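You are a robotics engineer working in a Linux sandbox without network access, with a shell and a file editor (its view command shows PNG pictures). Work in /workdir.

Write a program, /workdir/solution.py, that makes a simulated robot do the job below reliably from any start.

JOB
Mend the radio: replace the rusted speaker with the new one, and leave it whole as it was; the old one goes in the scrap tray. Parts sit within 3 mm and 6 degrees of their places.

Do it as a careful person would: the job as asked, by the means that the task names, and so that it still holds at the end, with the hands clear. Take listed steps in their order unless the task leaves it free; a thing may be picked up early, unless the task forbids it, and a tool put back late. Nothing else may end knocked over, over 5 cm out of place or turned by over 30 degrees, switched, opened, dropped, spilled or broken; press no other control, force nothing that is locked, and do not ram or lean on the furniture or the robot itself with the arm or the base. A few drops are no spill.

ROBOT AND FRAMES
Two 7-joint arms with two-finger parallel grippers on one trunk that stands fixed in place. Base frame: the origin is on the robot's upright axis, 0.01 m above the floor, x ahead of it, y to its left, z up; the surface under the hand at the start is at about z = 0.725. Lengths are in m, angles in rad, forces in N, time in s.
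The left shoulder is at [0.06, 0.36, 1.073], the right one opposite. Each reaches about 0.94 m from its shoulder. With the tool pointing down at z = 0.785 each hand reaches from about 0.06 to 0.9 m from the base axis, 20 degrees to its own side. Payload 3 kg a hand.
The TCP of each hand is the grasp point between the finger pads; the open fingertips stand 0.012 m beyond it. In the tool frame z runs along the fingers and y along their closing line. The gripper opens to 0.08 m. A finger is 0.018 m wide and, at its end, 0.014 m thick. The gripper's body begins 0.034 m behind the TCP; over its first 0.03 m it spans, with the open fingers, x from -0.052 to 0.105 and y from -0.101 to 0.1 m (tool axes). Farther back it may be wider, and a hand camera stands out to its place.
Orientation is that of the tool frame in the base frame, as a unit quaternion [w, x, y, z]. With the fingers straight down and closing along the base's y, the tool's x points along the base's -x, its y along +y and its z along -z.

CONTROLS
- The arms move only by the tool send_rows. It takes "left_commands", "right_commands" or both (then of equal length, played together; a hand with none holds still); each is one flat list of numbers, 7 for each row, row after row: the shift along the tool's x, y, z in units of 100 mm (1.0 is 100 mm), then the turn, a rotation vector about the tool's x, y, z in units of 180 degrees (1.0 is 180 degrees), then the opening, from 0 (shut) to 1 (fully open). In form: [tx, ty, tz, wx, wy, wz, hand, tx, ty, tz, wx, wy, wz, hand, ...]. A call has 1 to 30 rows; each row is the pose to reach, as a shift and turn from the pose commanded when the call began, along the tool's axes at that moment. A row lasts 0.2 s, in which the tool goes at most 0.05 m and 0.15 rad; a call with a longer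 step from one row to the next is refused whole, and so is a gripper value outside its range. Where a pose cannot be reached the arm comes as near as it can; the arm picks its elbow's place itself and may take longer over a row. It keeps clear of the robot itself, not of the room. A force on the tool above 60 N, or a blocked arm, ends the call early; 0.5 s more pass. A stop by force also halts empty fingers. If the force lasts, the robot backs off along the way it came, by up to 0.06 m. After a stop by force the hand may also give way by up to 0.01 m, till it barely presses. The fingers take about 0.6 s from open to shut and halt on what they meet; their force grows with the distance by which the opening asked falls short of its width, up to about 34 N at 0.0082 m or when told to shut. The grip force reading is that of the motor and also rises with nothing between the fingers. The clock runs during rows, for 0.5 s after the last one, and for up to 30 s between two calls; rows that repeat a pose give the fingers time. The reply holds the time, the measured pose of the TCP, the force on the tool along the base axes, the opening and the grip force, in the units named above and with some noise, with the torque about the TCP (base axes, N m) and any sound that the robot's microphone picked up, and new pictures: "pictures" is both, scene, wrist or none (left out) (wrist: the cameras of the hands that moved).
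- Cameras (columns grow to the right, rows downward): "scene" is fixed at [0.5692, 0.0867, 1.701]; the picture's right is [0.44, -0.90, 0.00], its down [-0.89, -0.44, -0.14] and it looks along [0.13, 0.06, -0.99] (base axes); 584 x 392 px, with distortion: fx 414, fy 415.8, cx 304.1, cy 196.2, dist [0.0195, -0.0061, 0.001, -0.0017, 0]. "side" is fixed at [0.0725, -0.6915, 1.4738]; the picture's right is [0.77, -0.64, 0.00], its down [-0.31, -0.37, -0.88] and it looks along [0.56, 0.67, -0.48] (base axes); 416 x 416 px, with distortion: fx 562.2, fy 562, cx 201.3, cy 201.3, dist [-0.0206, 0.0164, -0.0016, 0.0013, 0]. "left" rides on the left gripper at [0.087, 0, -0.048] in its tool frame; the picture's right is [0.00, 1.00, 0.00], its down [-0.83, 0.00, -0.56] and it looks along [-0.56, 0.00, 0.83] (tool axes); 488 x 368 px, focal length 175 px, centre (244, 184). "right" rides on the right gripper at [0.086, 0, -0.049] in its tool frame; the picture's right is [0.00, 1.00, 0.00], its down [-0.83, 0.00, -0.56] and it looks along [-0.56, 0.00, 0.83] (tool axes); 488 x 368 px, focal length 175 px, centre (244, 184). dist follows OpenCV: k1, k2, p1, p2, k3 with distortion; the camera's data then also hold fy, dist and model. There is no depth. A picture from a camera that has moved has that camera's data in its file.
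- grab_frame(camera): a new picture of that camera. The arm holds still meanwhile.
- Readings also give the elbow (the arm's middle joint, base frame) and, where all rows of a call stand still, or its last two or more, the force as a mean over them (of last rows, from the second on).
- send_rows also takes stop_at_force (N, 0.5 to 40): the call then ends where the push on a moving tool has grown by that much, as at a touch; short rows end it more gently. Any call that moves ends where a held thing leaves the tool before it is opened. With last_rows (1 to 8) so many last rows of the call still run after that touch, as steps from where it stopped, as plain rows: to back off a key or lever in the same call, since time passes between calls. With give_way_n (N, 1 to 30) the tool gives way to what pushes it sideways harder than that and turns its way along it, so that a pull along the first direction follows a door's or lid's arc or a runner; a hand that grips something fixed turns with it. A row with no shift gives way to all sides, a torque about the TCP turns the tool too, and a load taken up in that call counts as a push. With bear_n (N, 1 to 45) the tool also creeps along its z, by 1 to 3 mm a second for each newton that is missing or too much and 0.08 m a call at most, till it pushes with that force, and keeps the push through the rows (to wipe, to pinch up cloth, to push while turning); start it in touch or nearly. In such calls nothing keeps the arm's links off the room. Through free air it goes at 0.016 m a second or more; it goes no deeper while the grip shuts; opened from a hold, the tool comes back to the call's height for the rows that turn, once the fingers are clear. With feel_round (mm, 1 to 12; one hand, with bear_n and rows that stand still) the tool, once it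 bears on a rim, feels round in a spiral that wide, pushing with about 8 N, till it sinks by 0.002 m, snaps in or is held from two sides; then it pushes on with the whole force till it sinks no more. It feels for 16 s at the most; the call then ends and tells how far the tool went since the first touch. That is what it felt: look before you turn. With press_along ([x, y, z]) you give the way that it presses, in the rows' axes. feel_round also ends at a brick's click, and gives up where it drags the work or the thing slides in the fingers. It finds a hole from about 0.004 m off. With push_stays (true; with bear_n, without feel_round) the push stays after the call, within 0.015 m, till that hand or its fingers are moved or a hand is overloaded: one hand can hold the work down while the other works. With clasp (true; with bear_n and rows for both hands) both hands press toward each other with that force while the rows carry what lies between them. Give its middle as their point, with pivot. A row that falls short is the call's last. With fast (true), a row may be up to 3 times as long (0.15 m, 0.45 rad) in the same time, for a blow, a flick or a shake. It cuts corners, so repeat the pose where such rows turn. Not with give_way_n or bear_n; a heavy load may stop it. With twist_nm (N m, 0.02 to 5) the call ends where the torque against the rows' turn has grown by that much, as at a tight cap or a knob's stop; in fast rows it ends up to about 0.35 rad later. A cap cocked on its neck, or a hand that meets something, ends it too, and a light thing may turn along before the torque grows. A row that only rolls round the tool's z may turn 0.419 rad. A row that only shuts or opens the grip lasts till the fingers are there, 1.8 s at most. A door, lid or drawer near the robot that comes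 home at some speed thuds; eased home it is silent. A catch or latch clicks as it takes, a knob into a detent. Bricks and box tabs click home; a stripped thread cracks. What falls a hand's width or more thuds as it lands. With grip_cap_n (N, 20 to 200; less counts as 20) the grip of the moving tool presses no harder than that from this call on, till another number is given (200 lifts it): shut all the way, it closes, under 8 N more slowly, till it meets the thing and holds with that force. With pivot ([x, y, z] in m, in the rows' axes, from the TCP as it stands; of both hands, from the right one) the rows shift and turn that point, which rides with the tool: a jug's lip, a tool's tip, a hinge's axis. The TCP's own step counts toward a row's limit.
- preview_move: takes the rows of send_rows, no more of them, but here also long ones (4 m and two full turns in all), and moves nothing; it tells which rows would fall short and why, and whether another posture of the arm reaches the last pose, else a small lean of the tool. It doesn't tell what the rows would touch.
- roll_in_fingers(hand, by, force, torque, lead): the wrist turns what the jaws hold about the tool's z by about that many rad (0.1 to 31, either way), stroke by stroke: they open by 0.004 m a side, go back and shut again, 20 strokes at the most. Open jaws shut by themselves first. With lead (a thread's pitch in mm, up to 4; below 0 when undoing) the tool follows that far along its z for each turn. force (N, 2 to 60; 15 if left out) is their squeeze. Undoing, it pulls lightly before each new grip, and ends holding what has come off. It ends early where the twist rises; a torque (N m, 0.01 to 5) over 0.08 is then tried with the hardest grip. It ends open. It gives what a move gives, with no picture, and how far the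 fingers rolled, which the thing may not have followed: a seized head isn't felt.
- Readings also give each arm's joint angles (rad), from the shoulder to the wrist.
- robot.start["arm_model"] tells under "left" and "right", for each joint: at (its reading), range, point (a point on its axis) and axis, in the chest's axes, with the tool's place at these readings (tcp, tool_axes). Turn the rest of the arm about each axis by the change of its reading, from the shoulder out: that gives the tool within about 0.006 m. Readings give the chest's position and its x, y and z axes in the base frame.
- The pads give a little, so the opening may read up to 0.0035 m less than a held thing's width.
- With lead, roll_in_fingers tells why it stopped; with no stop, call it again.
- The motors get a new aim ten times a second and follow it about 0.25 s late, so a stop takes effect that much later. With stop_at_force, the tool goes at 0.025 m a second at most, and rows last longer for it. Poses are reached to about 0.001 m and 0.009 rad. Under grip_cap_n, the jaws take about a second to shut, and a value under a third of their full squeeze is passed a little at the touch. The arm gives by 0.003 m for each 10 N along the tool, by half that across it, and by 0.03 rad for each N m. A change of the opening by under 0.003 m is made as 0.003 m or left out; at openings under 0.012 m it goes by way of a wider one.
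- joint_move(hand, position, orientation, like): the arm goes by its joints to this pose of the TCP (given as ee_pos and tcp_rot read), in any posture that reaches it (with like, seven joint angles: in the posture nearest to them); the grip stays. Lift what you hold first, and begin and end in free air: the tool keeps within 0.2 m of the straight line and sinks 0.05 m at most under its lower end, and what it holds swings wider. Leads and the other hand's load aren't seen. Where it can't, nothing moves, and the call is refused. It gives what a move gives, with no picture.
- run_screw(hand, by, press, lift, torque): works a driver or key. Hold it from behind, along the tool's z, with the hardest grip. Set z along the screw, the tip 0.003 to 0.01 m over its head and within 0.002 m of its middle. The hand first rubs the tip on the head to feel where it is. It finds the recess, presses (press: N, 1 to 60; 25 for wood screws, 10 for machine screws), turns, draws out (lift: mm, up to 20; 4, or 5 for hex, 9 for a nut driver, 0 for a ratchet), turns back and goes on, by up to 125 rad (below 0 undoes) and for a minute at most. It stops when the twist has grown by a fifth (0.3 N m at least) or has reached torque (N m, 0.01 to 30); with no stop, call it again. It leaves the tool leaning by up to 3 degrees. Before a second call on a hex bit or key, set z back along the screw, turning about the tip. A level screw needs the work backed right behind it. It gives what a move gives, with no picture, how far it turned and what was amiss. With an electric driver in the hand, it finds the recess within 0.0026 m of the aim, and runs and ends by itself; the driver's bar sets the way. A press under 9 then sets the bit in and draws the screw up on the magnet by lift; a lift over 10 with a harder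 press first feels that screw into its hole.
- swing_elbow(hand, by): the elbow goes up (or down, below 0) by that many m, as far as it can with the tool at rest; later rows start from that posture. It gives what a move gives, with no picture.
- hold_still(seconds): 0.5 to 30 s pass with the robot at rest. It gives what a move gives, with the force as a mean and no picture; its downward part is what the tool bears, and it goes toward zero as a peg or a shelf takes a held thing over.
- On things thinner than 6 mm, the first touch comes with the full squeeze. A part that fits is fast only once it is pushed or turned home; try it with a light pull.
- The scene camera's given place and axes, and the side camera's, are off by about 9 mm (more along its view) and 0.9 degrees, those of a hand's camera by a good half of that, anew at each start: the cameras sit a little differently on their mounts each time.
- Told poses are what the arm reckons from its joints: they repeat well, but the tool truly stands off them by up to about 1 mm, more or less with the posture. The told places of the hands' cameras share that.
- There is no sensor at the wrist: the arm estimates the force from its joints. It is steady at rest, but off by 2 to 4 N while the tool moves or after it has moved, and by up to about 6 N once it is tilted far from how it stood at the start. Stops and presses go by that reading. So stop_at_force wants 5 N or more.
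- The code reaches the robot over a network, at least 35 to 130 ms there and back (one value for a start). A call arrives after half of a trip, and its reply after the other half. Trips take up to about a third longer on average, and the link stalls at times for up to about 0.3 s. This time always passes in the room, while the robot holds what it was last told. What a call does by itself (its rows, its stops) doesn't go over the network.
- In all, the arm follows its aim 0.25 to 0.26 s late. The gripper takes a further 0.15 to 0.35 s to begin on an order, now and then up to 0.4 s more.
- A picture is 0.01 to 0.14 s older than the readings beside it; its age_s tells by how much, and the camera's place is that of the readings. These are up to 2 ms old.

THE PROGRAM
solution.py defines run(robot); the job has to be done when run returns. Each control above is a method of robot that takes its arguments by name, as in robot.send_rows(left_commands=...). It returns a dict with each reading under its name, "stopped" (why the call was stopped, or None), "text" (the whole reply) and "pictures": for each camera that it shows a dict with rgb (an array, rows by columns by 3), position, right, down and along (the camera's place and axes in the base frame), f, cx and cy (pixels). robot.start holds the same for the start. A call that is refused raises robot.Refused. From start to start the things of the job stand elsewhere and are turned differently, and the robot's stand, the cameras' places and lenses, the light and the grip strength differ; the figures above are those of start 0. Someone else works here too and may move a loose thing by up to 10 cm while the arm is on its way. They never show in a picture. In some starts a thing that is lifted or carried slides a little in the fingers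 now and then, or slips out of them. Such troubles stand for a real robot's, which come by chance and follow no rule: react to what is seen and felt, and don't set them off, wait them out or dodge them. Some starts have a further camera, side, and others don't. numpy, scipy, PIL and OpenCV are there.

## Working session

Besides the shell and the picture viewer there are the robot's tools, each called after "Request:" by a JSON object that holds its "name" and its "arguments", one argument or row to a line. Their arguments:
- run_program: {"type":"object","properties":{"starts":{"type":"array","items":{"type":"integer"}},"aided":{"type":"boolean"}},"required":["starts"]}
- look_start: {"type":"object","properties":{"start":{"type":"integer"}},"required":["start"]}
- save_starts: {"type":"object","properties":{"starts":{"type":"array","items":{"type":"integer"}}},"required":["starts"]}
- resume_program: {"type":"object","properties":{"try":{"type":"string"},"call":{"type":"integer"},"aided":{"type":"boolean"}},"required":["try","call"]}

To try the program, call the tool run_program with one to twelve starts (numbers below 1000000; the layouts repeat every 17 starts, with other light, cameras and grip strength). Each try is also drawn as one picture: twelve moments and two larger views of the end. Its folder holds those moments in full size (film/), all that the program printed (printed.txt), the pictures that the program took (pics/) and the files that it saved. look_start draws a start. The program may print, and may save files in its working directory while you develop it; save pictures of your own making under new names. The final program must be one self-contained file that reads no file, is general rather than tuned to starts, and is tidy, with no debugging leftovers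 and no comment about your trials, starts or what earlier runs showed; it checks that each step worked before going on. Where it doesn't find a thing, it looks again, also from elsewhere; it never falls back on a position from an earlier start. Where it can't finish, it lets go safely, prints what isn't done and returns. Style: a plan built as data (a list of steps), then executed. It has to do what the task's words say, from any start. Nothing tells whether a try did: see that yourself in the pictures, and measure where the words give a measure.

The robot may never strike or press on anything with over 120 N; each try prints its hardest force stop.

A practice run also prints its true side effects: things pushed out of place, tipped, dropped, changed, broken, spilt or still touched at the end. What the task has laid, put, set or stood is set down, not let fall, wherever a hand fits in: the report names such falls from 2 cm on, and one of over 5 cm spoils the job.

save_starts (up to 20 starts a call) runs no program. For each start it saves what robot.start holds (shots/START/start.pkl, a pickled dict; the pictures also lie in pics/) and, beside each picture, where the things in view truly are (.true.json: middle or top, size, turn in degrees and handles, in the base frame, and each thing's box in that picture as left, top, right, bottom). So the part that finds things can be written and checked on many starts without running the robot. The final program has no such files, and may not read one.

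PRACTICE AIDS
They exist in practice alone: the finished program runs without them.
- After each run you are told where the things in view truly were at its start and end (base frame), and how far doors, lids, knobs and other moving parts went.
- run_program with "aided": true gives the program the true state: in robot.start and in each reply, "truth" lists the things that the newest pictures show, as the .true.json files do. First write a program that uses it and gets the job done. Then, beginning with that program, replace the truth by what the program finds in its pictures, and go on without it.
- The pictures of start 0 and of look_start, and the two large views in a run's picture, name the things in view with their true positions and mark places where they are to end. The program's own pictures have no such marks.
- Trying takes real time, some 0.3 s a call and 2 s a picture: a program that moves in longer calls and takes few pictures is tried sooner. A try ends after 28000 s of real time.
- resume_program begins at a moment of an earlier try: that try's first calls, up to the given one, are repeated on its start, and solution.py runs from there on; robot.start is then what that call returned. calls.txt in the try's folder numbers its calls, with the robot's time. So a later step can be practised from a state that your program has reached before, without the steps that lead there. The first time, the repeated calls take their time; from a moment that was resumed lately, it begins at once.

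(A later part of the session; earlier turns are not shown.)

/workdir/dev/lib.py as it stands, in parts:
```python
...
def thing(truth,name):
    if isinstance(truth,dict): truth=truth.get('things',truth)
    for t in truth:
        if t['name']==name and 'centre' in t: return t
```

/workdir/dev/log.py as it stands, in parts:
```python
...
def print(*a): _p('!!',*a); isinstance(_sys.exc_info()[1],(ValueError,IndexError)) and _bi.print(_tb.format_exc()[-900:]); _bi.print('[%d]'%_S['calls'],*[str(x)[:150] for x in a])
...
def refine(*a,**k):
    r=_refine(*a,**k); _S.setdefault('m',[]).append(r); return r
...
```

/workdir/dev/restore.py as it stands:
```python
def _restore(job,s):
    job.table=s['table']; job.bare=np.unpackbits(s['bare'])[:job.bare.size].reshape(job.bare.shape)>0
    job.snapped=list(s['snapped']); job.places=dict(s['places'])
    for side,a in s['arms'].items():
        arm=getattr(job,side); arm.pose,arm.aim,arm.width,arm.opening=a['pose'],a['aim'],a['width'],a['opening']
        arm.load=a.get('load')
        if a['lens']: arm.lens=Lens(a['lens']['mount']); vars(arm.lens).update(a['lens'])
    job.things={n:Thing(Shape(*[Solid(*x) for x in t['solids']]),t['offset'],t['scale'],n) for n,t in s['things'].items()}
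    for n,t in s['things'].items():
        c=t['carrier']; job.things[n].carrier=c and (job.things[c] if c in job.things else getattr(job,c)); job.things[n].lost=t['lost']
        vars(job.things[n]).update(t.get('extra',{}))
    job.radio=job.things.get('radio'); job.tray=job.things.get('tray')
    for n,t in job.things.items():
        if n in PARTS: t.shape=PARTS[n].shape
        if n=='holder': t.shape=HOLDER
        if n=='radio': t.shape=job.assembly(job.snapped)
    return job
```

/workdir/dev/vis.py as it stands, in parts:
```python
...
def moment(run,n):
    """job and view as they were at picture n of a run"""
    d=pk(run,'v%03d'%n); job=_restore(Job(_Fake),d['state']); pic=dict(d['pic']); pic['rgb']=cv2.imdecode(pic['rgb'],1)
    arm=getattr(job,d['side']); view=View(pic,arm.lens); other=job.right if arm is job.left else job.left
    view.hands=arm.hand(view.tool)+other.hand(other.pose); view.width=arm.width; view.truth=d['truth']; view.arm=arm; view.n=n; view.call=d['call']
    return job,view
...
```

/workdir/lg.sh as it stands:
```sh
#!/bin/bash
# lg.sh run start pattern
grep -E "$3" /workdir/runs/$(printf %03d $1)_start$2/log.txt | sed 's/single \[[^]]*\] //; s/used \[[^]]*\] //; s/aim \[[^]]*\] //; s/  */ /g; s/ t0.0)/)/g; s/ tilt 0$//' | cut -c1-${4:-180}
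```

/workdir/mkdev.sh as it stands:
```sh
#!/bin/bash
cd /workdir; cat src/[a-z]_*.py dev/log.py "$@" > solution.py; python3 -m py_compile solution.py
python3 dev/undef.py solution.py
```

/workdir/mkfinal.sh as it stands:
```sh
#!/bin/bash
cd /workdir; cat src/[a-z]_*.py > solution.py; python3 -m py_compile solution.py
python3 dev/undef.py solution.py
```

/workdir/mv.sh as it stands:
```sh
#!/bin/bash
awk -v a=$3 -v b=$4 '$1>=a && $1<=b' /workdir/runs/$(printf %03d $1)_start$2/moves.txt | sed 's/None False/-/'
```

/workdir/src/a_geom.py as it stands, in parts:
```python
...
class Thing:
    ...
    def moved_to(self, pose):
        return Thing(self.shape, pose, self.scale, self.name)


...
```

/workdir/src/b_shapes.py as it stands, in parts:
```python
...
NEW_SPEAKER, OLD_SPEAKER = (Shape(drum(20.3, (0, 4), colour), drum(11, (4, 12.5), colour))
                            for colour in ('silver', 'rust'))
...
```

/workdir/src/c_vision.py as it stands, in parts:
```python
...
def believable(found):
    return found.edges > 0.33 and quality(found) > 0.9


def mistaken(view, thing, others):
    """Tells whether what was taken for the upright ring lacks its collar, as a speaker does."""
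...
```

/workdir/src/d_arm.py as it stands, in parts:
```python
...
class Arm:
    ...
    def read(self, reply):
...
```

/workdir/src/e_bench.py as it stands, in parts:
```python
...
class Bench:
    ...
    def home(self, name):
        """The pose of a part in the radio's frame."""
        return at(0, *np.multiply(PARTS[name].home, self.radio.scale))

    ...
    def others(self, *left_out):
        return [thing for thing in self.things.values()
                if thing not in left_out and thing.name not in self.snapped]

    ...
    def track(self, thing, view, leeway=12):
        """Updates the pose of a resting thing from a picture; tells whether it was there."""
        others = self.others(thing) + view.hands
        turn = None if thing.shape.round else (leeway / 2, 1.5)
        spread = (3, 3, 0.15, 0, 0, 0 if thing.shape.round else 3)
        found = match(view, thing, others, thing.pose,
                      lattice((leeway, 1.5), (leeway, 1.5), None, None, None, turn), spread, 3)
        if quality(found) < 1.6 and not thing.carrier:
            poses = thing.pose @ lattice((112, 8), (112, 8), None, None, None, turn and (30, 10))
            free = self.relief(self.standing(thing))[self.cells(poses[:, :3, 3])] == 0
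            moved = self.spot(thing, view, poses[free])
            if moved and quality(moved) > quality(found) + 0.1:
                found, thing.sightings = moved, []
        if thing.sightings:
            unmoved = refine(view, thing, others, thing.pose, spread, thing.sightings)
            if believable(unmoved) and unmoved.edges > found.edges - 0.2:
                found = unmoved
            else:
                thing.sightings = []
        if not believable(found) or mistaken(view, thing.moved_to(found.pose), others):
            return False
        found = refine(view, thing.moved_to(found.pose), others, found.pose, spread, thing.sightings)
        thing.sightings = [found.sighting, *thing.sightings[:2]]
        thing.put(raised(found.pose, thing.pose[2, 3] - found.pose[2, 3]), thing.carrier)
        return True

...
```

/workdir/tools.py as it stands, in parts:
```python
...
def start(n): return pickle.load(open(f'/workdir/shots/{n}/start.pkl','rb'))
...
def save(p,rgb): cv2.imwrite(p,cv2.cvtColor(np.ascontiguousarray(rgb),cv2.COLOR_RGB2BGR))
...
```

Request:
{"name": "run_program", "arguments": {
  "starts": [3001,2003,273,294]
}}

```text
start 3001: the program ran to its end; ended at 421 s after 270 calls; force stops 0; side effects: mend case was pushed out of place; picture: runs/093_start3001/film.png
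truly, at the start (base frame, m): new speaker middle [0.715, -0.094, 0.747], turned -84.0 degrees; radio chassis middle [0.816, 0.146, 0.79], turned -98.0 degrees; flat battery pack middle [0.813, 0.122, 0.791], turned -98.0 degrees; belt clip middle [0.821, 0.18, 0.806], turned -98.0 degrees; scrap tray top [0.746, 0.377, 0.745], turned -98.0 degrees; scrap tray middle [0.746, 0.377, 0.753], turned -98.0 degrees; log book middle [0.578, -0.317, 0.75], turned -94.0 degrees
truly, at the end (base frame, m): new speaker middle [0.589, -0.136, 0.747], turned -84.0 degrees; speaker retainer middle [0.651, 0.376, 0.746], turned -97.0 degrees; circuit board middle [0.779, 0.528, 0.746], turned -97.0 degrees; shield can middle [0.612, 0.088, 0.747], turned -98.0 degrees; radio chassis middle [0.692, 0.537, 0.751], turned -97.0 degrees; flat battery pack middle [0.668, -0.062, 0.749], turned -98.0 degrees; belt clip middle [0.629, 0.225, 0.747], turned -97.0 degrees; rusted speaker middle [0.746, 0.373, 0.752], turned -90.0 degrees; scrap tray top [0.747, 0.377, 0.745], turned -98.0 degrees; scrap tray middle [0.747, 0.377, 0.753], turned -98.0 degrees; radio housing middle [0.696, 0.141, 0.77], turned -97.0 degrees; yellow t-shirt middle [0.749, -0.47, 0.746], its own corners (two of the hem, then the upper outer ends) [[0.995, -0.221, 0.743], [0.929, -0.715, 0.743], [0.577, -0.817, 0.744], [0.934, -0.194, 0.744]], the middle of its top edge [0.87, -0.574, 0.747], 61% lying open; log book middle [0.578, -0.317, 0.75], turned -94.0 degrees; radio service leaflet middle [1.029, 0.214, 0.866], turned -81.0 degrees
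[270] The radio is mended.
calls 270 pics 43 sim 421 real 412

start 2003: the program ran to its end; ended at 416 s after 241 calls; force stops 0; side effects: mend case was pushed out of place; picture: runs/093_start2003/film.png
truly, at the start (base frame, m): new speaker middle [0.641, 0.07, 0.75], turned -82.0 degrees; radio chassis middle [0.786, 0.219, 0.795], turned -92.0 degrees; flat battery pack middle [0.785, 0.193, 0.797], turned -92.0 degrees; belt clip middle [0.788, 0.256, 0.813], turned -92.0 degrees; scrap tray top [0.695, 0.443, 0.747], turned -92.0 degrees; scrap tray middle [0.695, 0.443, 0.755], turned -92.0 degrees
truly, at the end (base frame, m): new speaker middle [0.604, -0.119, 0.75], turned -81.0 degrees; speaker retainer middle [0.636, 0.337, 0.748], turned -92.0 degrees; circuit board middle [0.731, 0.592, 0.749], turned -92.0 degrees; shield can middle [0.603, 0.008, 0.749], turned -92.0 degrees; radio chassis middle [0.644, 0.6, 0.754], turned -92.0 degrees; flat battery pack middle [0.684, -0.024, 0.752], turned -92.0 degrees; belt clip middle [0.604, 0.44, 0.75], turned -91.0 degrees; rusted speaker middle [0.696, 0.441, 0.754], turned -90.0 degrees; scrap tray top [0.695, 0.443, 0.747], turned -92.0 degrees; scrap tray middle [0.695, 0.443, 0.755], turned -92.0 degrees; radio housing middle [0.661, 0.185, 0.774], turned -92.0 degrees; yellow t-shirt middle [0.777, -0.4, 0.748], its own corners (two of the hem, then the upper outer ends) [[0.999, -0.13, 0.745], [0.979, -0.627, 0.745], [0.639, -0.762, 0.747], [0.936, -0.109, 0.746]], the middle of its top edge [0.907, -0.493, 0.749], 61% lying open; log book middle [0.593, -0.264, 0.752], turned -88.0 degrees; torch middle [0.779, -0.752, 0.786], turned -92.0 degrees; earpiece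 case middle [0.859, -0.745, 0.755], turned -92.0 degrees
[241] The radio is mended.
calls 241 pics 43 sim 416 real 462

start 273: the program ran to its end; ended at 390 s after 242 calls; force stops 1, the hardest at 88 N; side effects: mend case was pushed out of place; picture: runs/093_start273/film.png
truly, at the start (base frame, m): new speaker middle [0.667, 0.008, 0.735], turned -93.0 degrees; radio chassis middle [0.81, 0.152, 0.775], turned -96.0 degrees; flat battery pack middle [0.808, 0.129, 0.776], turned -96.0 degrees; belt clip middle [0.813, 0.184, 0.79], turned -96.0 degrees; scrap tray top [0.732, 0.38, 0.733], turned -96.0 degrees; scrap tray middle [0.732, 0.38, 0.741], turned -96.0 degrees; log book middle [0.587, -0.319, 0.738], turned -92.0 degrees
truly, at the end (base frame, m): new speaker middle [0.612, 0.064, 0.735], turned -93.0 degrees; speaker retainer middle [0.637, 0.344, 0.734], turned -97.0 degrees; circuit board middle [0.749, 0.527, 0.734], turned -96.0 degrees; shield can middle [0.636, 0.28, 0.734], turned -96.0 degrees; radio chassis middle [0.66, 0.519, 0.738], turned -96.0 degrees; flat battery pack middle [0.62, -0.072, 0.737], turned -96.0 degrees; belt clip middle [0.621, 0.176, 0.735], turned -96.0 degrees; rusted speaker middle [0.734, 0.378, 0.739], turned -90.0 degrees; scrap tray top [0.733, 0.38, 0.733], turned -96.0 degrees; scrap tray middle [0.733, 0.38, 0.741], turned -96.0 degrees; radio housing middle [0.699, 0.136, 0.756], turned -96.0 degrees; yellow t-shirt middle [0.763, -0.466, 0.734], its own corners (two of the hem, then the upper outer ends) [[1.001, -0.209, 0.731], [0.951, -0.705, 0.731], [0.603, -0.819, 0.732], [0.94, -0.185, 0.732]], the middle of its top edge [0.888, -0.566, 0.735], 61% lying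 open; log book middle [0.587, -0.319, 0.738], turned -92.0 degrees; radio service leaflet middle [1.058, 0.224, 0.867], turned -80.0 degrees
[242] The radio is mended.
calls 242 pics 43 sim 390 real 383

start 294: the program ran to its end; ended at 367 s after 221 calls; force stops 0; side effects: mend case was pushed out of place; picture: runs/093_start294/film.png
truly, at the start (base frame, m): new speaker middle [0.68, -0.02, 0.74], turned -125.0 degrees; radio chassis middle [0.784, 0.223, 0.783], turned -92.0 degrees; flat battery pack middle [0.783, 0.198, 0.785], turned -92.0 degrees; belt clip middle [0.785, 0.258, 0.799], turned -92.0 degrees; scrap tray top [0.693, 0.447, 0.737], turned -92.0 degrees; log book middle [0.588, -0.259, 0.742], turned -88.0 degrees; scrap tray middle [0.693, 0.447, 0.744], turned -92.0 degrees
truly, at the end (base frame, m): new speaker middle [0.68, -0.02, 0.74], turned -125.0 degrees; speaker retainer middle [0.604, -0.111, 0.738], turned -93.0 degrees; circuit board middle [0.724, 0.601, 0.738], turned -93.0 degrees; shield can middle [0.581, 0.128, 0.739], turned -93.0 degrees; radio chassis middle [0.636, 0.608, 0.743], turned -93.0 degrees; flat battery pack middle [0.597, -0.015, 0.742], turned -92.0 degrees; belt clip middle [0.588, 0.234, 0.739], turned -92.0 degrees; rusted speaker middle [0.691, 0.445, 0.744], turned -89.0 degrees; scrap tray top [0.693, 0.447, 0.737], turned -92.0 degrees; scrap tray middle [0.693, 0.447, 0.744], turned -92.0 degrees; radio housing middle [0.662, 0.182, 0.763], turned -93.0 degrees; yellow t-shirt middle [0.771, -0.396, 0.738], its own corners (two of the hem, then the upper outer ends) [[0.994, -0.127, 0.735], [0.973, -0.624, 0.735], [0.631, -0.758, 0.736], [0.932, -0.106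, 0.736]], the middle of its top edge [0.901, -0.489, 0.739], 61% lying open; log book middle [0.588, -0.259, 0.742], turned -88.0 degrees; torch middle [0.772, -0.748, 0.777], turned -92.0 degrees; earpiece case middle [0.852, -0.741, 0.745], turned -92.0 degrees; radio service leaflet middle [0.975, 0.146, 0.861], turned -81.0 degrees
[221] The radio is mended.
calls 221 pics 40 sim 367 real 355
```

```bash
cd /workdir; ./lg.sh 93 273 'text|POP' 150; k=$(./lg.sh 93 273 'passed its limit' | head -1 | awk '{print $1}'); ./mv.sh 93 273 $((k-5)) $((k+2)) | sed -E 's/ j .*//' | cut -c1-170; ./lg.sh 93 273 'track v[0-9]+ radio|grasp battery|touch_down' 150 | awk -v k=$k '$1>k-40 && $1<k+25'; for s in 3001 2003 273 294; do ./lg.sh 93 $s 'track v[0-9]+ old' 150 | head -1; done; ./mv.sh 93 2003 80 90 | sed -E 's/ j .*//' | cut -c1-120
```

```text
 84 text: ['heard: pop']
 92 POP clip -1.1
 133 text: ['heard: pop', 'stopped in row 1 (left hand): the force on the tool passed its limit at 88 N (the readings are from after the stop); the co
 139 POP battery -35.3
 161 text: ['heard: pop']
 169 POP chassis -5.0
128 right strain 1 - aim (697.9 89.4 799.4 y83.5 t40.9) pose (692.4 93.8 781.3 y83.6 t40.7) F 5 11 -32.6 w 52.1 | (695.5 121.6 790.9 y-96.4 t40.2) F -5 -5 51
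129 right strain 1 - aim (698.4 88.7 800.1 y83.5 t40.9) pose (692.6 93.4 781.3 y83.6 t40.7) F 5 13 -32.4 w 52.1 | (695.4 121.3 790.9 y-96.4 t40.3) F -4 -6 50
130 right strain 1 - aim (698.8 88.3 800.8 y83.5 t40.9) pose (692.5 93.1 781.5 y83.5 t40.5) F 3 12 -33.2 w 52.1 | (695.2 120.8 791.1 y-96.4 t40.3) F -5 -7 50
131 right strain 1 - aim (699.0 87.6 801.5 y83.5 t40.9) pose (692.4 92.8 781.6 y83.5 t40.5) F 4 14 -35.3 w 52.1 | (695.3 120.5 791.1 y-96.4 t40.3) F -5 -7 50
132 right strain 1 - aim (699.3 87.2 802.2 y83.5 t40.9) pose (692.4 92.6 781.7 y83.5 t40.4) F 3 13 -35.2 w 52.1 | (695.3 120.4 791.1 y-96.4 t40.3) F -4 -7 50
134 right pull 1 - aim (692.5 95.0 787.2 y83.6 t40.8) pose (692.2 95.3 786.0 y83.5 t40.8) F -1 -2 -2.4 w 52.1
135 left pull_off 1 - aim (695.9 122.2 792.9 y-96.5 t40.0) pose (696.2 122.8 792.1 y-96.3 t39.9) F -2 2 1.6 w 0.0
 101 track v27 radio True (691.7 86.9 729.6 y-6.5) joint [-1.19 -0.61 -0.38] e0.12 c0.53 e0.66 c0.93 
 106 touch_down left dz -1.0
 110 grasp battery right (34, 4.7, 58, 90, 41) dw -1.2 off [-0.91 0. 0.03]
 149 track v29 radio True (696.2 87.8 729.6 y-5.7) joint [4.34 1.33 0.82] e0.49 c0.91 e0.70 c0.92 
 154 touch_down right dz 0.8
 253 track v40 old speaker True (687.4 58.8 744.9 y-7.0) joint [-0.28 -0.17 -0. ] e0.41 c0.93 e0.40 c0.92 
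 222 track v40 old speaker True (660.8 97.3 746.6 y-1.3) joint [1.18 0.3 0. ] e0.70 c0.97 e0.70 c0.97 
 227 track v40 old speaker True (693.1 60.2 732.4 y-5.8) joint [-1.14 -0.71 -0. ] e0.29 c0.82 e0.43 c0.87 
 199 track v37 old speaker True (658.8 98.1 736.2 y-2.9) joint [-0.29 0.18 0. ] e0.64 c0.95 e0.64 c0.93 
80 left rise 5 7 False aim (663.5 214.1 815.3 y-92.1 t40.0) pose (663.2 214.1 815.4 y-92.2 t40.0) F 1 1 1.3 w 42.9
81 left open_to 2 - aim (663.4 214.2 815.4 y-92.1 t40.0) pose (663.1 214.3 815.6 y-92.1 t40.1) F 0 1 1.4 w 27.3
82 right strain 4 - aim (662.5 183.3 795.4 y88.0 t26.1) pose (662.6 183.4 798.8 y88.0 t26.1) F -0 -0 5.4 w 59.7
83 right strain 3 - aim (662.5 183.4 791.7 y88.0 t26.1) pose (662.6 183.5 798.7 y88.0 t25.8) F -3 -3 10.9 w 60.1
84 right strain 2 - aim (662.1 183.1 789.9 y88.0 t26.1) pose (662.7 183.6 798.7 y88.0 t25.8) F -3 -4 12.6 w 60.1
85 left strain 1 - aim (663.6 214.5 818.0 y-92.1 t40.1) pose (663.3 214.3 817.8 y-92.1 t40.1) F 1 1 0.6 w 27.3 | (662.8 
86 right strain 2 - aim (661.8 182.9 788.1 y88.0 t26.1) pose (663.2 183.9 798.8 y88.1 t26.1) F -1 -1 14.4 w 60.1
87 left strain 1 - aim (663.8 214.8 820.5 y-92.1 t40.0) pose (663.6 214.8 820.5 y-92.2 t40.0) F -0 1 0.5 w 27.3 | (663.2
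88 left pull 1 - aim (663.1 214.2 820.6 y-92.1 t40.0) pose (663.2 214.1 821.0 y-92.2 t40.0) F -0 1 0.1 w 27.3 | (663.2 1
89 right pull_off 2 - aim (662.4 182.9 799.4 y87.9 t25.9) pose (662.5 183.0 798.8 y88.0 t25.8) F 1 0 -0.2 w 60.1
90 right open_to 2 - aim (662.1 182.9 799.0 y87.9 t25.9) pose (661.4 182.8 797.9 y88.0 t25.8) F -0 -0 -1.8 w 69.0
```

```bash
cd /workdir; for n in "old speaker" "new speaker" ring board can chassis battery clip radio; do echo "$n: $(grep -h "track v[0-9]* $n True" runs/0[6-9]*/log.txt | sed -E 's/ TRUE.*//' | awk '{print $(NF-1) $NF}' | sort | head -9 | xargs) of $(grep -h "track v[0-9]* $n True" runs/0[6-9]*/log.txt | wc -l)"; done; grep -H "track v[0-9]* .* False" runs/0[6-9]*/log.txt | sed -E 's/\(.*joint \[[^]]*\]//; s/ TRUE.*//; s/runs.//; s/.log.txt: */ /; s/  +/ /g' | cut -c1-100 | tail -30; ls dev; cat dev/t10.py
```

```text
old speaker: e0.39c0.91 e0.40c0.92 e0.41c0.87 e0.43c0.87 e0.44c0.92 e0.46c0.91 e0.46c0.94 e0.46c0.96 e0.47c0.82 of 94
new speaker: e0.73c0.51 e0.82c0.64 e0.82c0.87 e0.84c0.55 e0.85c0.62 e0.86c0.42 e0.86c0.96 e0.87c0.47 e0.87c0.66 of 272
ring: e0.86c0.65 e0.86c0.65 e0.86c0.76 e0.87c0.59 e0.87c0.66 e0.88c0.60 e0.88c0.63 e0.88c0.65 e0.89c0.61 of 201
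board: e0.55c0.75 e0.57c0.79 e0.60c0.71 e0.62c0.63 e0.62c0.74 e0.63c0.72 e0.63c0.73 e0.63c0.77 e0.64c0.69 of 200
can: e0.67c0.82 e0.68c0.79 e0.69c0.78 e0.69c0.80 e0.69c0.81 e0.71c0.82 e0.71c0.86 e0.71c0.90 e0.72c0.82 of 177
chassis: e0.74c0.94 e0.75c0.97 e0.77c0.92 e0.78c0.95 e0.80c0.96 e0.81c0.95 e0.83c0.96 e0.83c0.96 e0.84c0.88 of 178
battery: e0.33c0.70 e0.36c0.87 e0.39c0.74 e0.43c0.82 e0.51c0.91 e0.51c0.92 e0.52c0.84 e0.52c0.94 e0.53c0.87 of 184
clip: e0.70c0.92 e0.74c0.96 e0.76c0.95 e0.78c0.86 e0.78c0.97 e0.79c0.97 e0.79c0.99 e0.80c0.98 e0.81c0.93 of 162
radio: e0.35c0.81 e0.37c0.81 e0.38c0.66 e0.38c0.71 e0.38c0.71 e0.38c0.71 e0.38c0.73 e0.38c0.73 e0.38c0.75 of 1742
065_start272 136 track v31 battery False e0.02 c0.58 e0.08 c0.58
072_start294 112 track v25 battery False e0.09 c0.72 e0.18 c0.57
084_start273 46 track v2 battery False e0.30 c0.47 e0.36 c0.51 
check.py
d1.py
d2.py
d3.py
d4.py
dims.py
drift.py
drops.py
e1.py
e2.py
e3.py
e3a.py
e3b.py
e3c.py
e3d.py
e3e.py
e3f.py
e3g.py
e3h.py
ed.py
ends.py
errs.py
f1.py
f2.py
f3.py
f4.py
fits.py
g1.py
g2.py
g3.py
g4.py
g5.py
g6.py
g7.py
g8.py
h1.py
h2.py
helds.py
hist.py
hues.py
judge.py
lib.py
log.py
margins.py
pops.py
raw.py
restore.py
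sheet.py
sink.py
sv.py
sv2.py
t10.py
t11.py
t12.py
t13.py
t14.py
t20.py
t21.py
t22.py
t23.py
t24.py
t6.py
t6.sh
t7.py
t8.py
t9.py
tmpv.py
undef.py
vis.py
x_cavity.py
x_cling.py
x_drop.py
x_hidden.py
x_noise.py
x_slip.py
x_splay.py
from vis import *
from vis import _Fake
import time
for s in range(218,226):
    f=sorted(glob.glob('/workdir/runs/052_start%d/s0*.pkl'%s))[1]
    job=restore(Job(_Fake),pickle.load(open(f,'rb'))); t=time.time()
    job.choose_places(); print(s,{k:p[:2,3] for k,p in job.places.items()},round(time.time()-t,1))
b=job.things['battery']; print(steps_of(laid(b,hold_for(job.right,b,PARTS['battery'].snap.pull))))
```

```bash
cd /workdir; python3 - <<'EOF'
p='src/e_bench.py'; s=open(p).read()
a="""        if not believable(found) or mistaken(view, thing.moved_to(found.pose), others):
"""
b="""        rusty = thing.shape is OLD_SPEAKER and found.colours > 0.6  # its edges hardly show against black
        if not (rusty or believable(found)) or mistaken(view, thing.moved_to(found.pose), others):
"""
assert s.count(a)==1
open(p,'w').write(s.replace(a,b))
EOF
./mkdev.sh; sed -n 1,40p dev/vis.py
```

```text
import sys; sys.path.insert(0,'/workdir')
from tools import *
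for f in sorted(glob.glob('/workdir/src/[a-z]_*.py')): exec(compile(open(f).read(),f,'exec'))
exec(open('/workdir/dev/restore.py').read())
np.set_printoptions(precision=2,suppress=True,linewidth=190)
def overlay(view,items,k=3,crop=True,gamma=0.75,pad=12):
    """items: (to_camera, outline)"""
    im=(255*np.clip(view.rgb/230.,0,1)**gamma).astype(np.uint8); im=up(im,k); allp=[]
    for fr,e in items:
        if not len(e.points): continue
        px,n=view.trace(fr,e); gap,cl=view.nearest_edges(px,n,2); allp.append(px[view.inside(px)])
        for p,g,c,w in zip(px,gap,cl,e.weights):
            col=(255,0,255) if c<0.3 else (0,255,0) if abs(g)<0.4 else (255,255,0) if abs(g)<0.9 else (255,0,0)
            q=((p+0.5)*k-0.5)*16
            if np.abs(q).max()<1e6: cv2.circle(im,(int(q[0]),int(q[1])),22 if w==1 else 14,col,-1,cv2.LINE_AA,4)
    if crop and allp and len(np.concatenate(allp)):
        a=np.concatenate(allp); lo=np.maximum(a.min(0)-pad,0)*k; hi=(a.max(0)+pad)*k
        im=im[int(lo[1]):int(hi[1]),int(lo[0]):int(hi[0])]
    return flip(im)
def show(view,things,k=3,**kw):
    return overlay(view,[(inv(view.camera)@t.frame,outline(t,view.eye,view.hands+[o for o in things if o is not t])) for t in things],k,**kw)
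def pack(ims,W=1500):
    rows=[];cur=[];w=0
    for i in ims:
        if w+i.shape[1]>W and cur: rows.append(cur);cur=[];w=0
        cur.append(i);w+=i.shape[1]+4
    rows.append(cur)
    H=sum(max(i.shape[0] for i in r)+4 for r in rows); Wm=max(sum(i.shape[1]+4 for i in r) for r in rows)
    G=np.zeros((H,Wm,3),np.uint8);y=0
    for r in rows:
        x=0
        for i in r: G[y:y+i.shape[0],x:x+i.shape[1]]=i; x+=i.shape[1]+4
        y+=max(i.shape[0] for i in r)+4
    return G
class _Fake: start=start(0)
def moment(run,n):
    """job and view as they were at picture n of a run"""
    d=pk(run,'v%03d'%n); job=_restore(Job(_Fake),d['state']); pic=dict(d['pic']); pic['rgb']=cv2.imdecode(pic['rgb'],1)
    arm=getattr(job,d['side']); view=View(pic,arm.lens); other=job.right if arm is job.left else job.left
    view.hands=arm.hand(view.tool)+other.hand(other.pose); view.width=arm.width; view.truth=d['truth']; view.arm=arm; view.n=n; view.call=d['call']
```

```bash
cd /workdir/dev; sed -n 40,46p vis.py; cat > t30.py <<'EOF'
from vis import *
for run,n in (('093_start3001',40),('093_start273',40),('093_start2003',40),('093_start294',37)):
    out=[]
    for gamma in (1,1.1,1.2,1.3,1.45):
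        job,view=moment(run,n)
        view.rgb=np.float32(200*(np.maximum(view.rgb,0)/200)**gamma)
        t=job.things['old speaker']
        r=job.track(job.radio,view); ok=job.track(t,view,3)
        m=refine(view,t,job.others(t)+view.hands,t.pose,(.1,.1,0,0,0,0))
        out.append('g%.2f %d%d e%.2f c%.2f %s'%(gamma,r,ok,m.edges,m.colours,(t.offset-job.home(t.name))[:2,3].round(1)))
    print(run,' | '.join(out))
EOF
python3 t30.py
```

```text
    view.hands=arm.hand(view.tool)+other.hand(other.pose); view.width=arm.width; view.truth=d['truth']; view.arm=arm; view.n=n; view.call=d['call']
    return job,view
def nviews(run): return len(glob.glob(rundir(run)+'/v*.pkl'))
restore=_restoreTraceback (most recent call last):
  File "/workdir/dev/t30.py", line 5, in <module>
    job,view=moment(run,n)
             ~~~~~~^^^^^^^
  File "/workdir/dev/vis.py", line 38, in moment
    d=pk(run,'v%03d'%n); job=_restore(Job(_Fake),d['state']); pic=dict(d['pic']); pic['rgb']=cv2.imdecode(pic['rgb'],1)
  File "/workdir/tools.py", line 21, in pk
    d=rundir(run)
  File "/workdir/tools.py", line 19, in rundir
    def rundir(run): return sorted(glob.glob("/workdir/runs/%03d_start%d"%run if isinstance(run,tuple) else f"/workdir/runs/{run:03d}_*"))[0]
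                                                                                                                            ^^^^^^^^^
ValueError: Unknown format code 'd' for object of type 'str'
```

```bash
cd /workdir/dev; sed -i -E "s/'093_start([0-9]+)'/(93,\1)/g" t30.py; python3 t30.py
```

```text
(93, 3001) g1.00 11 e0.39 c0.92 [-0.3 -0.2] | g1.10 11 e0.31 c0.90 [-0.3 -0.2] | g1.20 11 e0.23 c0.81 [-0.3 -0.1] | g1.30 11 e0.17 c0.61 [-0.4 -0.1] | g1.45 10 e0.10 c0.40 [0. 0.]
(93, 273) g1.00 11 e0.43 c0.87 [-1.1 -0.7] | g1.10 11 e0.35 c0.74 [-1.1 -0.7] | g1.20 11 e0.28 c0.61 [-1.1 -0.7] | g1.30 10 e0.18 c0.42 [ 0. -0.] | g1.45 10 e0.11 c0.37 [ 0. -0.]
(93, 2003) g1.00 11 e0.70 c0.97 [1.2 0.3] | g1.10 11 e0.59 c0.94 [1.2 0.3] | g1.20 11 e0.48 c0.84 [1.2 0.3] | g1.30 11 e0.38 c0.74 [1.2 0.4] | g1.45 10 e0.24 c0.55 [ 0. -0.]
(93, 294) g1.00 11 e0.65 c0.92 [-0.3  0.2] | g1.10 11 e0.56 c0.92 [-0.4  0.2] | g1.20 11 e0.46 c0.91 [-0.4  0.2] | g1.30 11 e0.38 c0.76 [-0.4  0.2] | g1.45 11 e0.26 c0.65 [-0.5  0.2]
```

```bash
cd /workdir; python3 - <<'EOF'
p='src/e_bench.py'; s=open(p).read()
a="""        rusty = thing.shape is OLD_SPEAKER and found.colours > 0.6  # its edges hardly show against black
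"""
b="""        # In the black housing, rust shows by its colour but hardly by its edges.
        rusty = thing.shape is OLD_SPEAKER and thing.carrier and found.colours > 0.35
"""
assert s.count(a)==1
open(p,'w').write(s.replace(a,b))
EOF
(cd dev; python3 t30.py | cut -c1-220); cp -r src bak/16; ./mkfinal.sh; awk 'length>110' solution.py; cp solution.py bak/final_d.py; md5sum solution.py
```

```text
(93, 3001) g1.00 11 e0.39 c0.92 [-0.3 -0.2] | g1.10 11 e0.31 c0.90 [-0.3 -0.2] | g1.20 11 e0.23 c0.81 [-0.3 -0.1] | g1.30 11 e0.17 c0.61 [-0.4 -0.1] | g1.45 11 e0.09 c0.47 [-2.7  4. ]
(93, 273) g1.00 11 e0.43 c0.87 [-1.1 -0.7] | g1.10 11 e0.35 c0.74 [-1.1 -0.7] | g1.20 11 e0.28 c0.61 [-1.1 -0.7] | g1.30 11 e0.22 c0.40 [-1.2 -0.7] | g1.45 11 e0.15 c0.41 [-1.2 -0.7]
(93, 2003) g1.00 11 e0.70 c0.97 [1.2 0.3] | g1.10 11 e0.59 c0.94 [1.2 0.3] | g1.20 11 e0.48 c0.84 [1.2 0.3] | g1.30 11 e0.38 c0.74 [1.2 0.4] | g1.45 11 e0.25 c0.56 [1.2 0.4]
(93, 294) g1.00 11 e0.65 c0.92 [-0.3  0.2] | g1.10 11 e0.56 c0.92 [-0.4  0.2] | g1.20 11 e0.46 c0.91 [-0.4  0.2] | g1.30 11 e0.38 c0.76 [-0.4  0.2] | g1.45 11 e0.26 c0.65 [-0.5  0.2]
fb4e66746c2c0fb173e2d9cf26e9e0b6  solution.py
```

Request:
{"name": "run_program", "arguments": {
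  "starts": [3011,3012,3013,3014,3015,3016]
}}

```text
start 3011: the program ran to its end; ended at 708 s after 436 calls; force stops 0; side effects: none; picture: runs/094_start3011/film.png
truly, at the start (base frame, m): new speaker middle [0.824, -0.044, 0.743], turned -110.0 degrees; radio chassis middle [0.807, 0.122, 0.784], turned -99.0 degrees; flat battery pack middle [0.803, 0.098, 0.786], turned -99.0 degrees; belt clip middle [0.812, 0.156, 0.8], turned -99.0 degrees; scrap tray top [0.742, 0.355, 0.74], turned -99.0 degrees; scrap tray middle [0.742, 0.355, 0.747], turned -99.0 degrees; log book middle [0.558, -0.335, 0.745], turned -95.0 degrees; radio housing middle [0.814, 0.173, 0.773], turned -99.0 degrees
truly, at the end (base frame, m): new speaker middle [0.803, 0.092, 0.753], turned -112.0 degrees; radio chassis middle [0.807, 0.121, 0.784], turned -99.0 degrees; flat battery pack middle [0.803, 0.098, 0.786], turned -99.0 degrees; belt clip middle [0.813, 0.155, 0.8], turned -98.0 degrees; rusted speaker middle [0.743, 0.354, 0.747], turned -90.0 degrees; scrap tray top [0.743, 0.355, 0.74], turned -99.0 degrees; yellow t-shirt middle [0.725, -0.492, 0.741], its own corners (two of the hem, then the upper outer ends) [[0.977, -0.249, 0.738], [0.899, -0.741, 0.738], [0.545, -0.835, 0.739], [0.917, -0.221, 0.739]], the middle of its top edge [0.843, -0.599, 0.742], 61% lying open; log book middle [0.558, -0.335, 0.745], turned -95.0 degrees; scrap tray middle [0.743, 0.355, 0.747], turned -99.0 degrees; radio housing middle [0.814, 0.172, 0.773], turned -99.0 degrees
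The radio is mended.

start 3012: the program ran to its end; ended at 698 s after 424 calls; force stops 0; side effects: none; picture: runs/094_start3012/film.png
truly, at the start (base frame, m): new speaker middle [0.706, -0.091, 0.734], turned -126.0 degrees; radio chassis middle [0.815, 0.115, 0.776], turned -98.0 degrees; flat battery pack middle [0.811, 0.091, 0.778], turned -98.0 degrees; belt clip middle [0.82, 0.15, 0.793], turned -98.0 degrees; scrap tray top [0.748, 0.347, 0.732], turned -98.0 degrees; log book middle [0.57, -0.344, 0.737], turned -94.0 degrees; scrap tray middle [0.748, 0.347, 0.739], turned -98.0 degrees
truly, at the end (base frame, m): new speaker middle [0.811, 0.085, 0.745], turned -128.0 degrees; radio chassis middle [0.815, 0.115, 0.776], turned -98.0 degrees; flat battery pack middle [0.812, 0.091, 0.778], turned -98.0 degrees; belt clip middle [0.82, 0.15, 0.793], turned -98.0 degrees; rusted speaker middle [0.748, 0.345, 0.738], turned -90.0 degrees; scrap tray top [0.748, 0.347, 0.732], turned -98.0 degrees; yellow t-shirt middle [0.739, -0.499, 0.732], its own corners (two of the hem, then the upper outer ends) [[0.989, -0.254, 0.729], [0.916, -0.747, 0.729], [0.563, -0.845, 0.73], [0.928, -0.227, 0.73]], the middle of its top edge [0.859, -0.605, 0.734], 61% lying open; log book middle [0.57, -0.344, 0.737], turned -94.0 degrees; scrap tray middle [0.748, 0.347, 0.739], turned -98.0 degrees; torch middle [0.703, -0.849, 0.771], turned -98.0 degrees; radio housing middle [0.822, 0.168, 0.765], turned -98.0 degrees
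The radio is mended.

start 3013: the program ran to its end; ended at 825 s after 481 calls; force stops 0; side effects: none; picture: runs/094_start3013/film.png
truly, at the start (base frame, m): new speaker middle [0.659, 0.029, 0.749], turned -80.0 degrees; radio chassis middle [0.808, 0.168, 0.793], turned -96.0 degrees; flat battery pack middle [0.805, 0.143, 0.794], turned -96.0 degrees; belt clip middle [0.811, 0.203, 0.809], turned -96.0 degrees; scrap tray top [0.73, 0.397, 0.747], turned -96.0 degrees; log book middle [0.584, -0.302, 0.751], turned -92.0 degrees; scrap tray middle [0.73, 0.397, 0.754], turned -96.0 degrees; radio housing middle [0.812, 0.221, 0.78], turned -96.0 degrees
truly, at the end (base frame, m): new speaker middle [0.805, 0.138, 0.76], turned -80.0 degrees; radio chassis middle [0.808, 0.168, 0.793], turned -96.0 degrees; flat battery pack middle [0.805, 0.144, 0.794], turned -96.0 degrees; belt clip middle [0.812, 0.204, 0.809], turned -96.0 degrees; rusted speaker middle [0.729, 0.395, 0.753], turned -90.0 degrees; scrap tray top [0.731, 0.397, 0.747], turned -96.0 degrees; scrap tray middle [0.731, 0.397, 0.754], turned -96.0 degrees; yellow t-shirt middle [0.759, -0.45, 0.747], its own corners (two of the hem, then the upper outer ends) [[0.998, -0.194, 0.744], [0.947, -0.689, 0.744], [0.599, -0.802, 0.745], [0.936, -0.169, 0.745]], the middle of its top edge [0.884, -0.55, 0.748], 61% lying open; log book middle [0.584, -0.302, 0.751], turned -92.0 degrees; radio housing middle [0.812, 0.222, 0.78], turned -96.0 degrees; torch middle [0.739, -0.8, 0.79], turned -96.0 degrees; earpiece case middle [0.82, -0.798, 0.755], turned -96.0 degrees
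take out board: the load slipped in the left hand
The radio is mended.

start 3014: the program ran to its end; ended at 732 s after 449 calls; force stops 1, the hardest at 60 N; side effects: none; picture: runs/094_start3014/film.png
truly, at the start (base frame, m): new speaker middle [0.68, -0.02, 0.74], turned -125.0 degrees; radio chassis middle [0.784, 0.223, 0.783], turned -92.0 degrees; flat battery pack middle [0.783, 0.198, 0.785], turned -92.0 degrees; belt clip middle [0.785, 0.258, 0.799], turned -92.0 degrees; scrap tray top [0.693, 0.447, 0.737], turned -92.0 degrees; log book middle [0.588, -0.259, 0.742], turned -88.0 degrees; scrap tray middle [0.693, 0.447, 0.744], turned -92.0 degrees
truly, at the end (base frame, m): new speaker middle [0.783, 0.193, 0.751], turned -126.0 degrees; radio chassis middle [0.784, 0.223, 0.783], turned -92.0 degrees; flat battery pack middle [0.783, 0.199, 0.785], turned -93.0 degrees; belt clip middle [0.786, 0.259, 0.799], turned -93.0 degrees; rusted speaker middle [0.69, 0.444, 0.744], turned -97.0 degrees; scrap tray top [0.695, 0.448, 0.737], turned -92.0 degrees; scrap tray middle [0.695, 0.448, 0.744], turned -92.0 degrees; yellow t-shirt middle [0.771, -0.396, 0.738], its own corners (two of the hem, then the upper outer ends) [[0.994, -0.127, 0.735], [0.973, -0.624, 0.735], [0.631, -0.758, 0.736], [0.932, -0.106, 0.736]], the middle of its top edge [0.901, -0.489, 0.739], 61% lying open; log book middle [0.588, -0.259, 0.742], turned -88.0 degrees; radio housing middle [0.785, 0.277, 0.771], turned -92.0 degrees; torch middle [0.772, -0.748, 0.777], turned -92.0 degrees; earpiece case middle [0.852, -0.741, 0.745], turned -92.0 degrees
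take out ring: stopped in row 6 (left hand): the force on the tool passed its limit at 60 N (the readings are from after the stop); the commanded pose is now the measured one
The radio is mended.

start 3015: the program ran to its end; ended at 698 s after 430 calls; force stops 0; side effects: none; picture: runs/094_start3015/film.png
truly, at the start (base frame, m): new speaker middle [0.673, 0.032, 0.736], turned -96.0 degrees; radio chassis middle [0.81, 0.239, 0.778], turned -91.0 degrees; flat battery pack middle [0.81, 0.215, 0.78], turned -91.0 degrees; belt clip middle [0.811, 0.274, 0.795], turned -91.0 degrees; scrap tray top [0.714, 0.46, 0.734], turned -91.0 degrees; log book middle [0.627, -0.248, 0.739], turned -87.0 degrees
truly, at the end (base frame, m): new speaker middle [0.81, 0.209, 0.747], turned -96.0 degrees; radio chassis middle [0.81, 0.239, 0.778], turned -91.0 degrees; flat battery pack middle [0.81, 0.214, 0.78], turned -90.0 degrees; belt clip middle [0.81, 0.274, 0.795], turned -90.0 degrees; rusted speaker middle [0.712, 0.46, 0.74], turned -90.0 degrees; scrap tray top [0.714, 0.46, 0.734], turned -91.0 degrees; scrap tray middle [0.714, 0.46, 0.74], turned -91.0 degrees; yellow t-shirt middle [0.814, -0.38, 0.734], its own corners (two of the hem, then the upper outer ends) [[1.03, -0.105, 0.731], [1.021, -0.603, 0.731], [0.683, -0.745, 0.733], [0.967, -0.086, 0.733]], the middle of its top edge [0.946, -0.47, 0.736], 61% lying open; log book middle [0.627, -0.248, 0.739], turned -87.0 degrees; radio housing middle [0.809, 0.291, 0.767], turned -91.0 degrees; torch middle [0.823, -0.732, 0.776], turned -91.0 degrees; earpiece case middle [0.903, -0.723, 0.742], turned -91.0 degrees
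The radio is mended.

start 3016: the program ran to its end; ended at 831 s after 473 calls; force stops 0; side effects: none; picture: runs/094_start3016/film.png
truly, at the start (base frame, m): new speaker middle [0.752, -0.012, 0.747], turned -73.0 degrees; radio chassis middle [0.812, 0.209, 0.792], turned -92.0 degrees; flat battery pack middle [0.811, 0.183, 0.793], turned -92.0 degrees; belt clip middle [0.813, 0.246, 0.809], turned -92.0 degrees; scrap tray top [0.719, 0.432, 0.744], turned -92.0 degrees; scrap tray middle [0.719, 0.432, 0.751], turned -92.0 degrees; radio housing middle [0.812, 0.265, 0.779], turned -92.0 degrees; log book middle [0.62, -0.275, 0.748], turned -88.0 degrees
truly, at the end (base frame, m): new speaker middle [0.812, 0.178, 0.758], turned -63.0 degrees; radio chassis middle [0.812, 0.209, 0.792], turned -92.0 degrees; flat battery pack middle [0.812, 0.183, 0.793], turned -92.0 degrees; belt clip middle [0.814, 0.246, 0.809], turned -92.0 degrees; rusted speaker middle [0.717, 0.43, 0.751], turned -89.0 degrees; scrap tray top [0.719, 0.432, 0.744], turned -92.0 degrees; scrap tray middle [0.719, 0.432, 0.751], turned -92.0 degrees; log book middle [0.62, -0.275, 0.748], turned -88.0 degrees; yellow t-shirt middle [0.806, -0.41, 0.745], its own corners (two of the hem, then the upper outer ends) [[1.026, -0.139, 0.742], [1.009, -0.636, 0.742], [0.669, -0.773, 0.742], [0.963, -0.118, 0.742]], the middle of its top edge [0.936, -0.502, 0.746], 61% lying open; radio housing middle [0.813, 0.264, 0.779], turned -92.0 degrees
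radio to work place: the radio came to rest too high
put in clip: the clip is not where it was
The radio is mended.
```

```bash
cd /workdir; cat > dev/grid.py <<'EOF'
import sys
from PIL import Image, ImageDraw
ims=[]
for a in sys.argv[1:]:
    d,ns=a.split(':')
    for n in ns.split(','):
        im=Image.open('runs/%s/pics/%03d_left.png'%(d,int(n))).convert('RGB').resize((366,276),Image.LANCZOS)
        ImageDraw.Draw(im).text((4,4),d[9:]+' '+n,fill=(255,255,0)); ims.append(im)
W=Image.new('RGB',(1098,276*((len(ims)+2)//3)))
for i,im in enumerate(ims): W.paste(im,((i%3)*366,(i//3)*276))
W.save('tmp/a.png')
EOF
for r in 094_start3014 094_start3016; do paste -d: <(grep grab runs/$r/calls.txt | awk '{print $1":"$2}') <(ls runs/$r/pics | grep png | grep -v ^000 | cut -c1-3) | sed -n '15,44p' | xargs; done
```

```text
33:56.9:041 36:59.8:044 46:78.8:057 48:80.8:059 50:84.5:062 52:86.8:064 54:89.9:067 56:94.6:069 84:144.2:104 86:148.8:107 123:208.1:149 126:216.3:153 165:281.5:196 167:285.5:198 170:289.6:202 180:305.8:213 182:307.8:215 185:311.9:218 196:335.0:230 198:338.8:232 207:347.6:242 222:375.6:258 224:378.5:260 226:381.4:263 228:390.7:265 231:394.9:268 236:406.5:274 243:415.9:281 245:418.9:283 247:421.3:285
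34:61.7:042 37:65.8:046 47:81.7:059 50:88.3:063 53:91.2:067 63:110.0:080 70:120.1:088 72:123.0:091 74:125.9:093 76:137.5:096 78:141.2:098 80:143.3:100 82:146.4:103 84:151.0:105 112:202.6:138 114:206.7:141 147:262.0:178 150:270.2:181 179:324.6:214 181:328.6:216 184:332.8:219 194:349.9:230 196:352.1:232 199:356.6:235 210:380.9:248 212:385.6:250 218:392.1:256 228:409.8:267 230:412.4:269 233:416.5:272
```

```bash
cd /workdir; sed -n 196,224p runs/094_start3014/calls.txt | awk '{print $1":"$2}' | xargs; sed -n 50,70p runs/094_start3016/calls.txt | awk '{print $1":"$2}' | xargs; python3 dev/grid.py 094_start3014:232,242,260 094_start3016:59,63,67,80,88,91
```

```text
196:335.0 197:338.7 198:338.8 199:339.9 200:342.9 201:343.7 202:344.4 203:345.2 204:346.0 205:346.8 206:347.6 207:347.6 208:349.1 209:350.5 210:353.1 211:356.7 212:358.4 213:359.4 214:360.5 215:361.9 216:365.7 217:367.0 218:368.4 219:370.8 220:372.3 221:375.5 222:375.6 223:378.4 224:378.5
50:88.3 51:89.5 52:91.0 53:91.2 54:95.0 55:96.9 56:98.9 57:102.6 58:103.7 59:104.9 60:106.7 61:108.3 62:109.9 63:110.0 64:111.6 65:113.2 66:114.8 67:116.4 68:117.8 69:120.0 70:120.1Traceback (most recent call last):
  File "/workdir/dev/grid.py", line 7, in <module>
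    im=Image.open('runs/%s/pics/%03d_left.png'%(d,int(n))).convert('RGB').resize((366,276),Image.LANCZOS)
       ~~~~~~~~~~^^^^^^^^^^^^^^^^^^^^^^^^^^^^^^^^^^^^^^^^^
    fp = builtins.open(filename, "rb")
FileNotFoundError: [Errno 2] No such file or directory: 'runs/094_start3016/pics/059_left.png'
```

View /workdir/tmp/a.png

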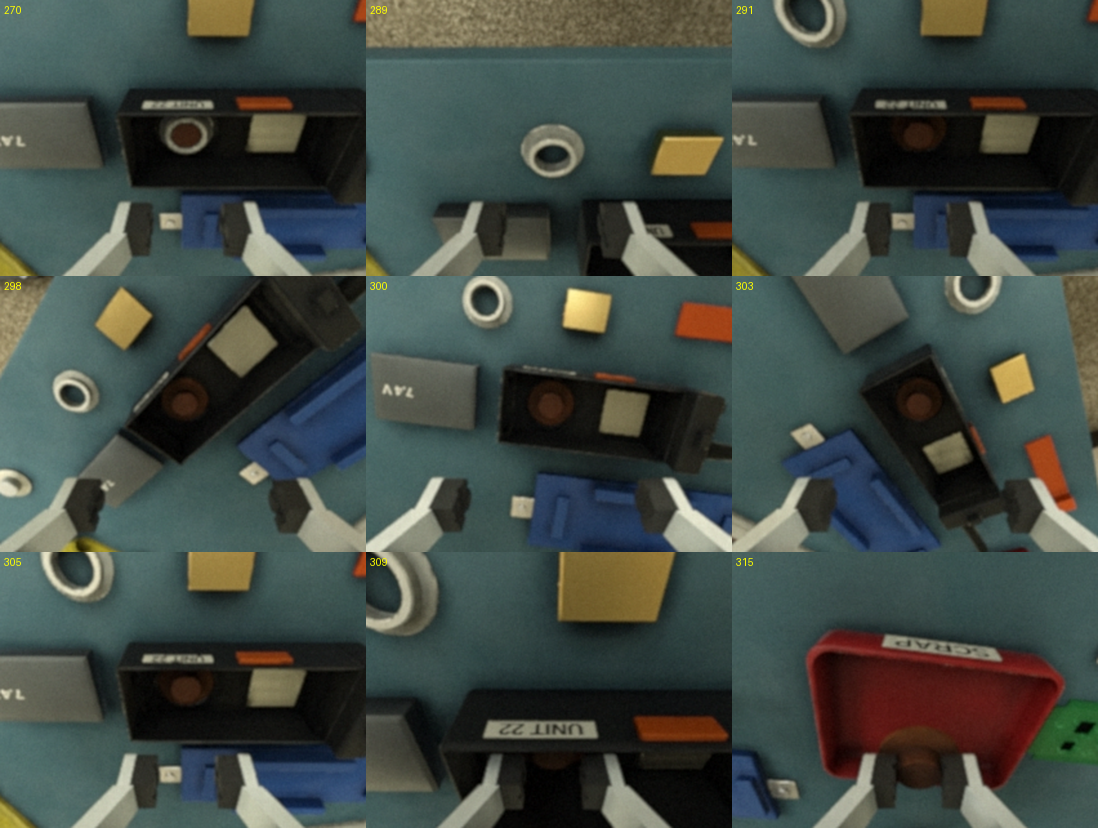

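```bash
cd /workdir; sed -i "s|Image.open('runs/%s/pics/%03d_left.png'%(d,int(n)))|Image.open(__import__('glob').glob('runs/%s/pics/%03d_*.png'%(d,int(n)))[0])|" dev/grid.py; python3 dev/grid.py 094_start3014:232,242,260 094_start3016:59,63,67,80,88,91
```

```text
(no output)
```

View /workdir/tmp/a.png

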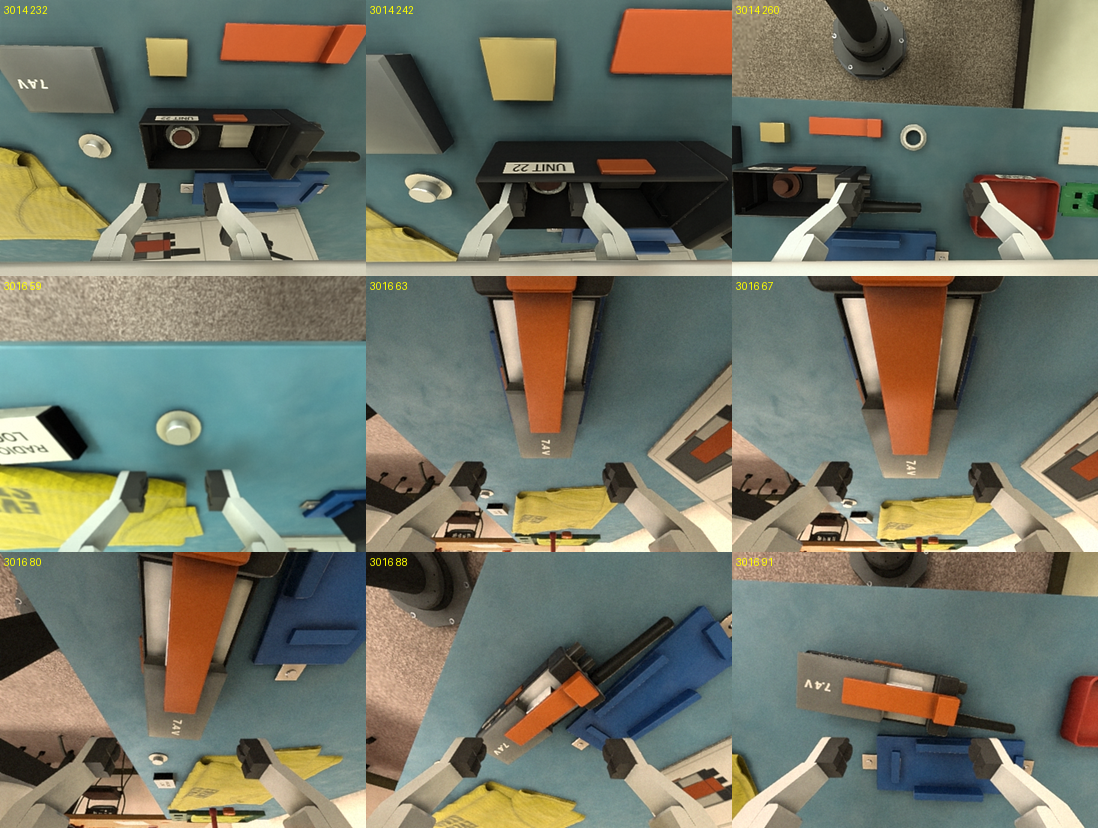

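```bash
cd /workdir; cat > solution.py <<'EOF'
def run(robot):
    print('\n'.join(l for l in robot.start['text'].split('\n') if not any(k in l for k in ('right_','chest'))))
    robot.grab_frame(camera='left')
EOF
```

```text
(no output)
```

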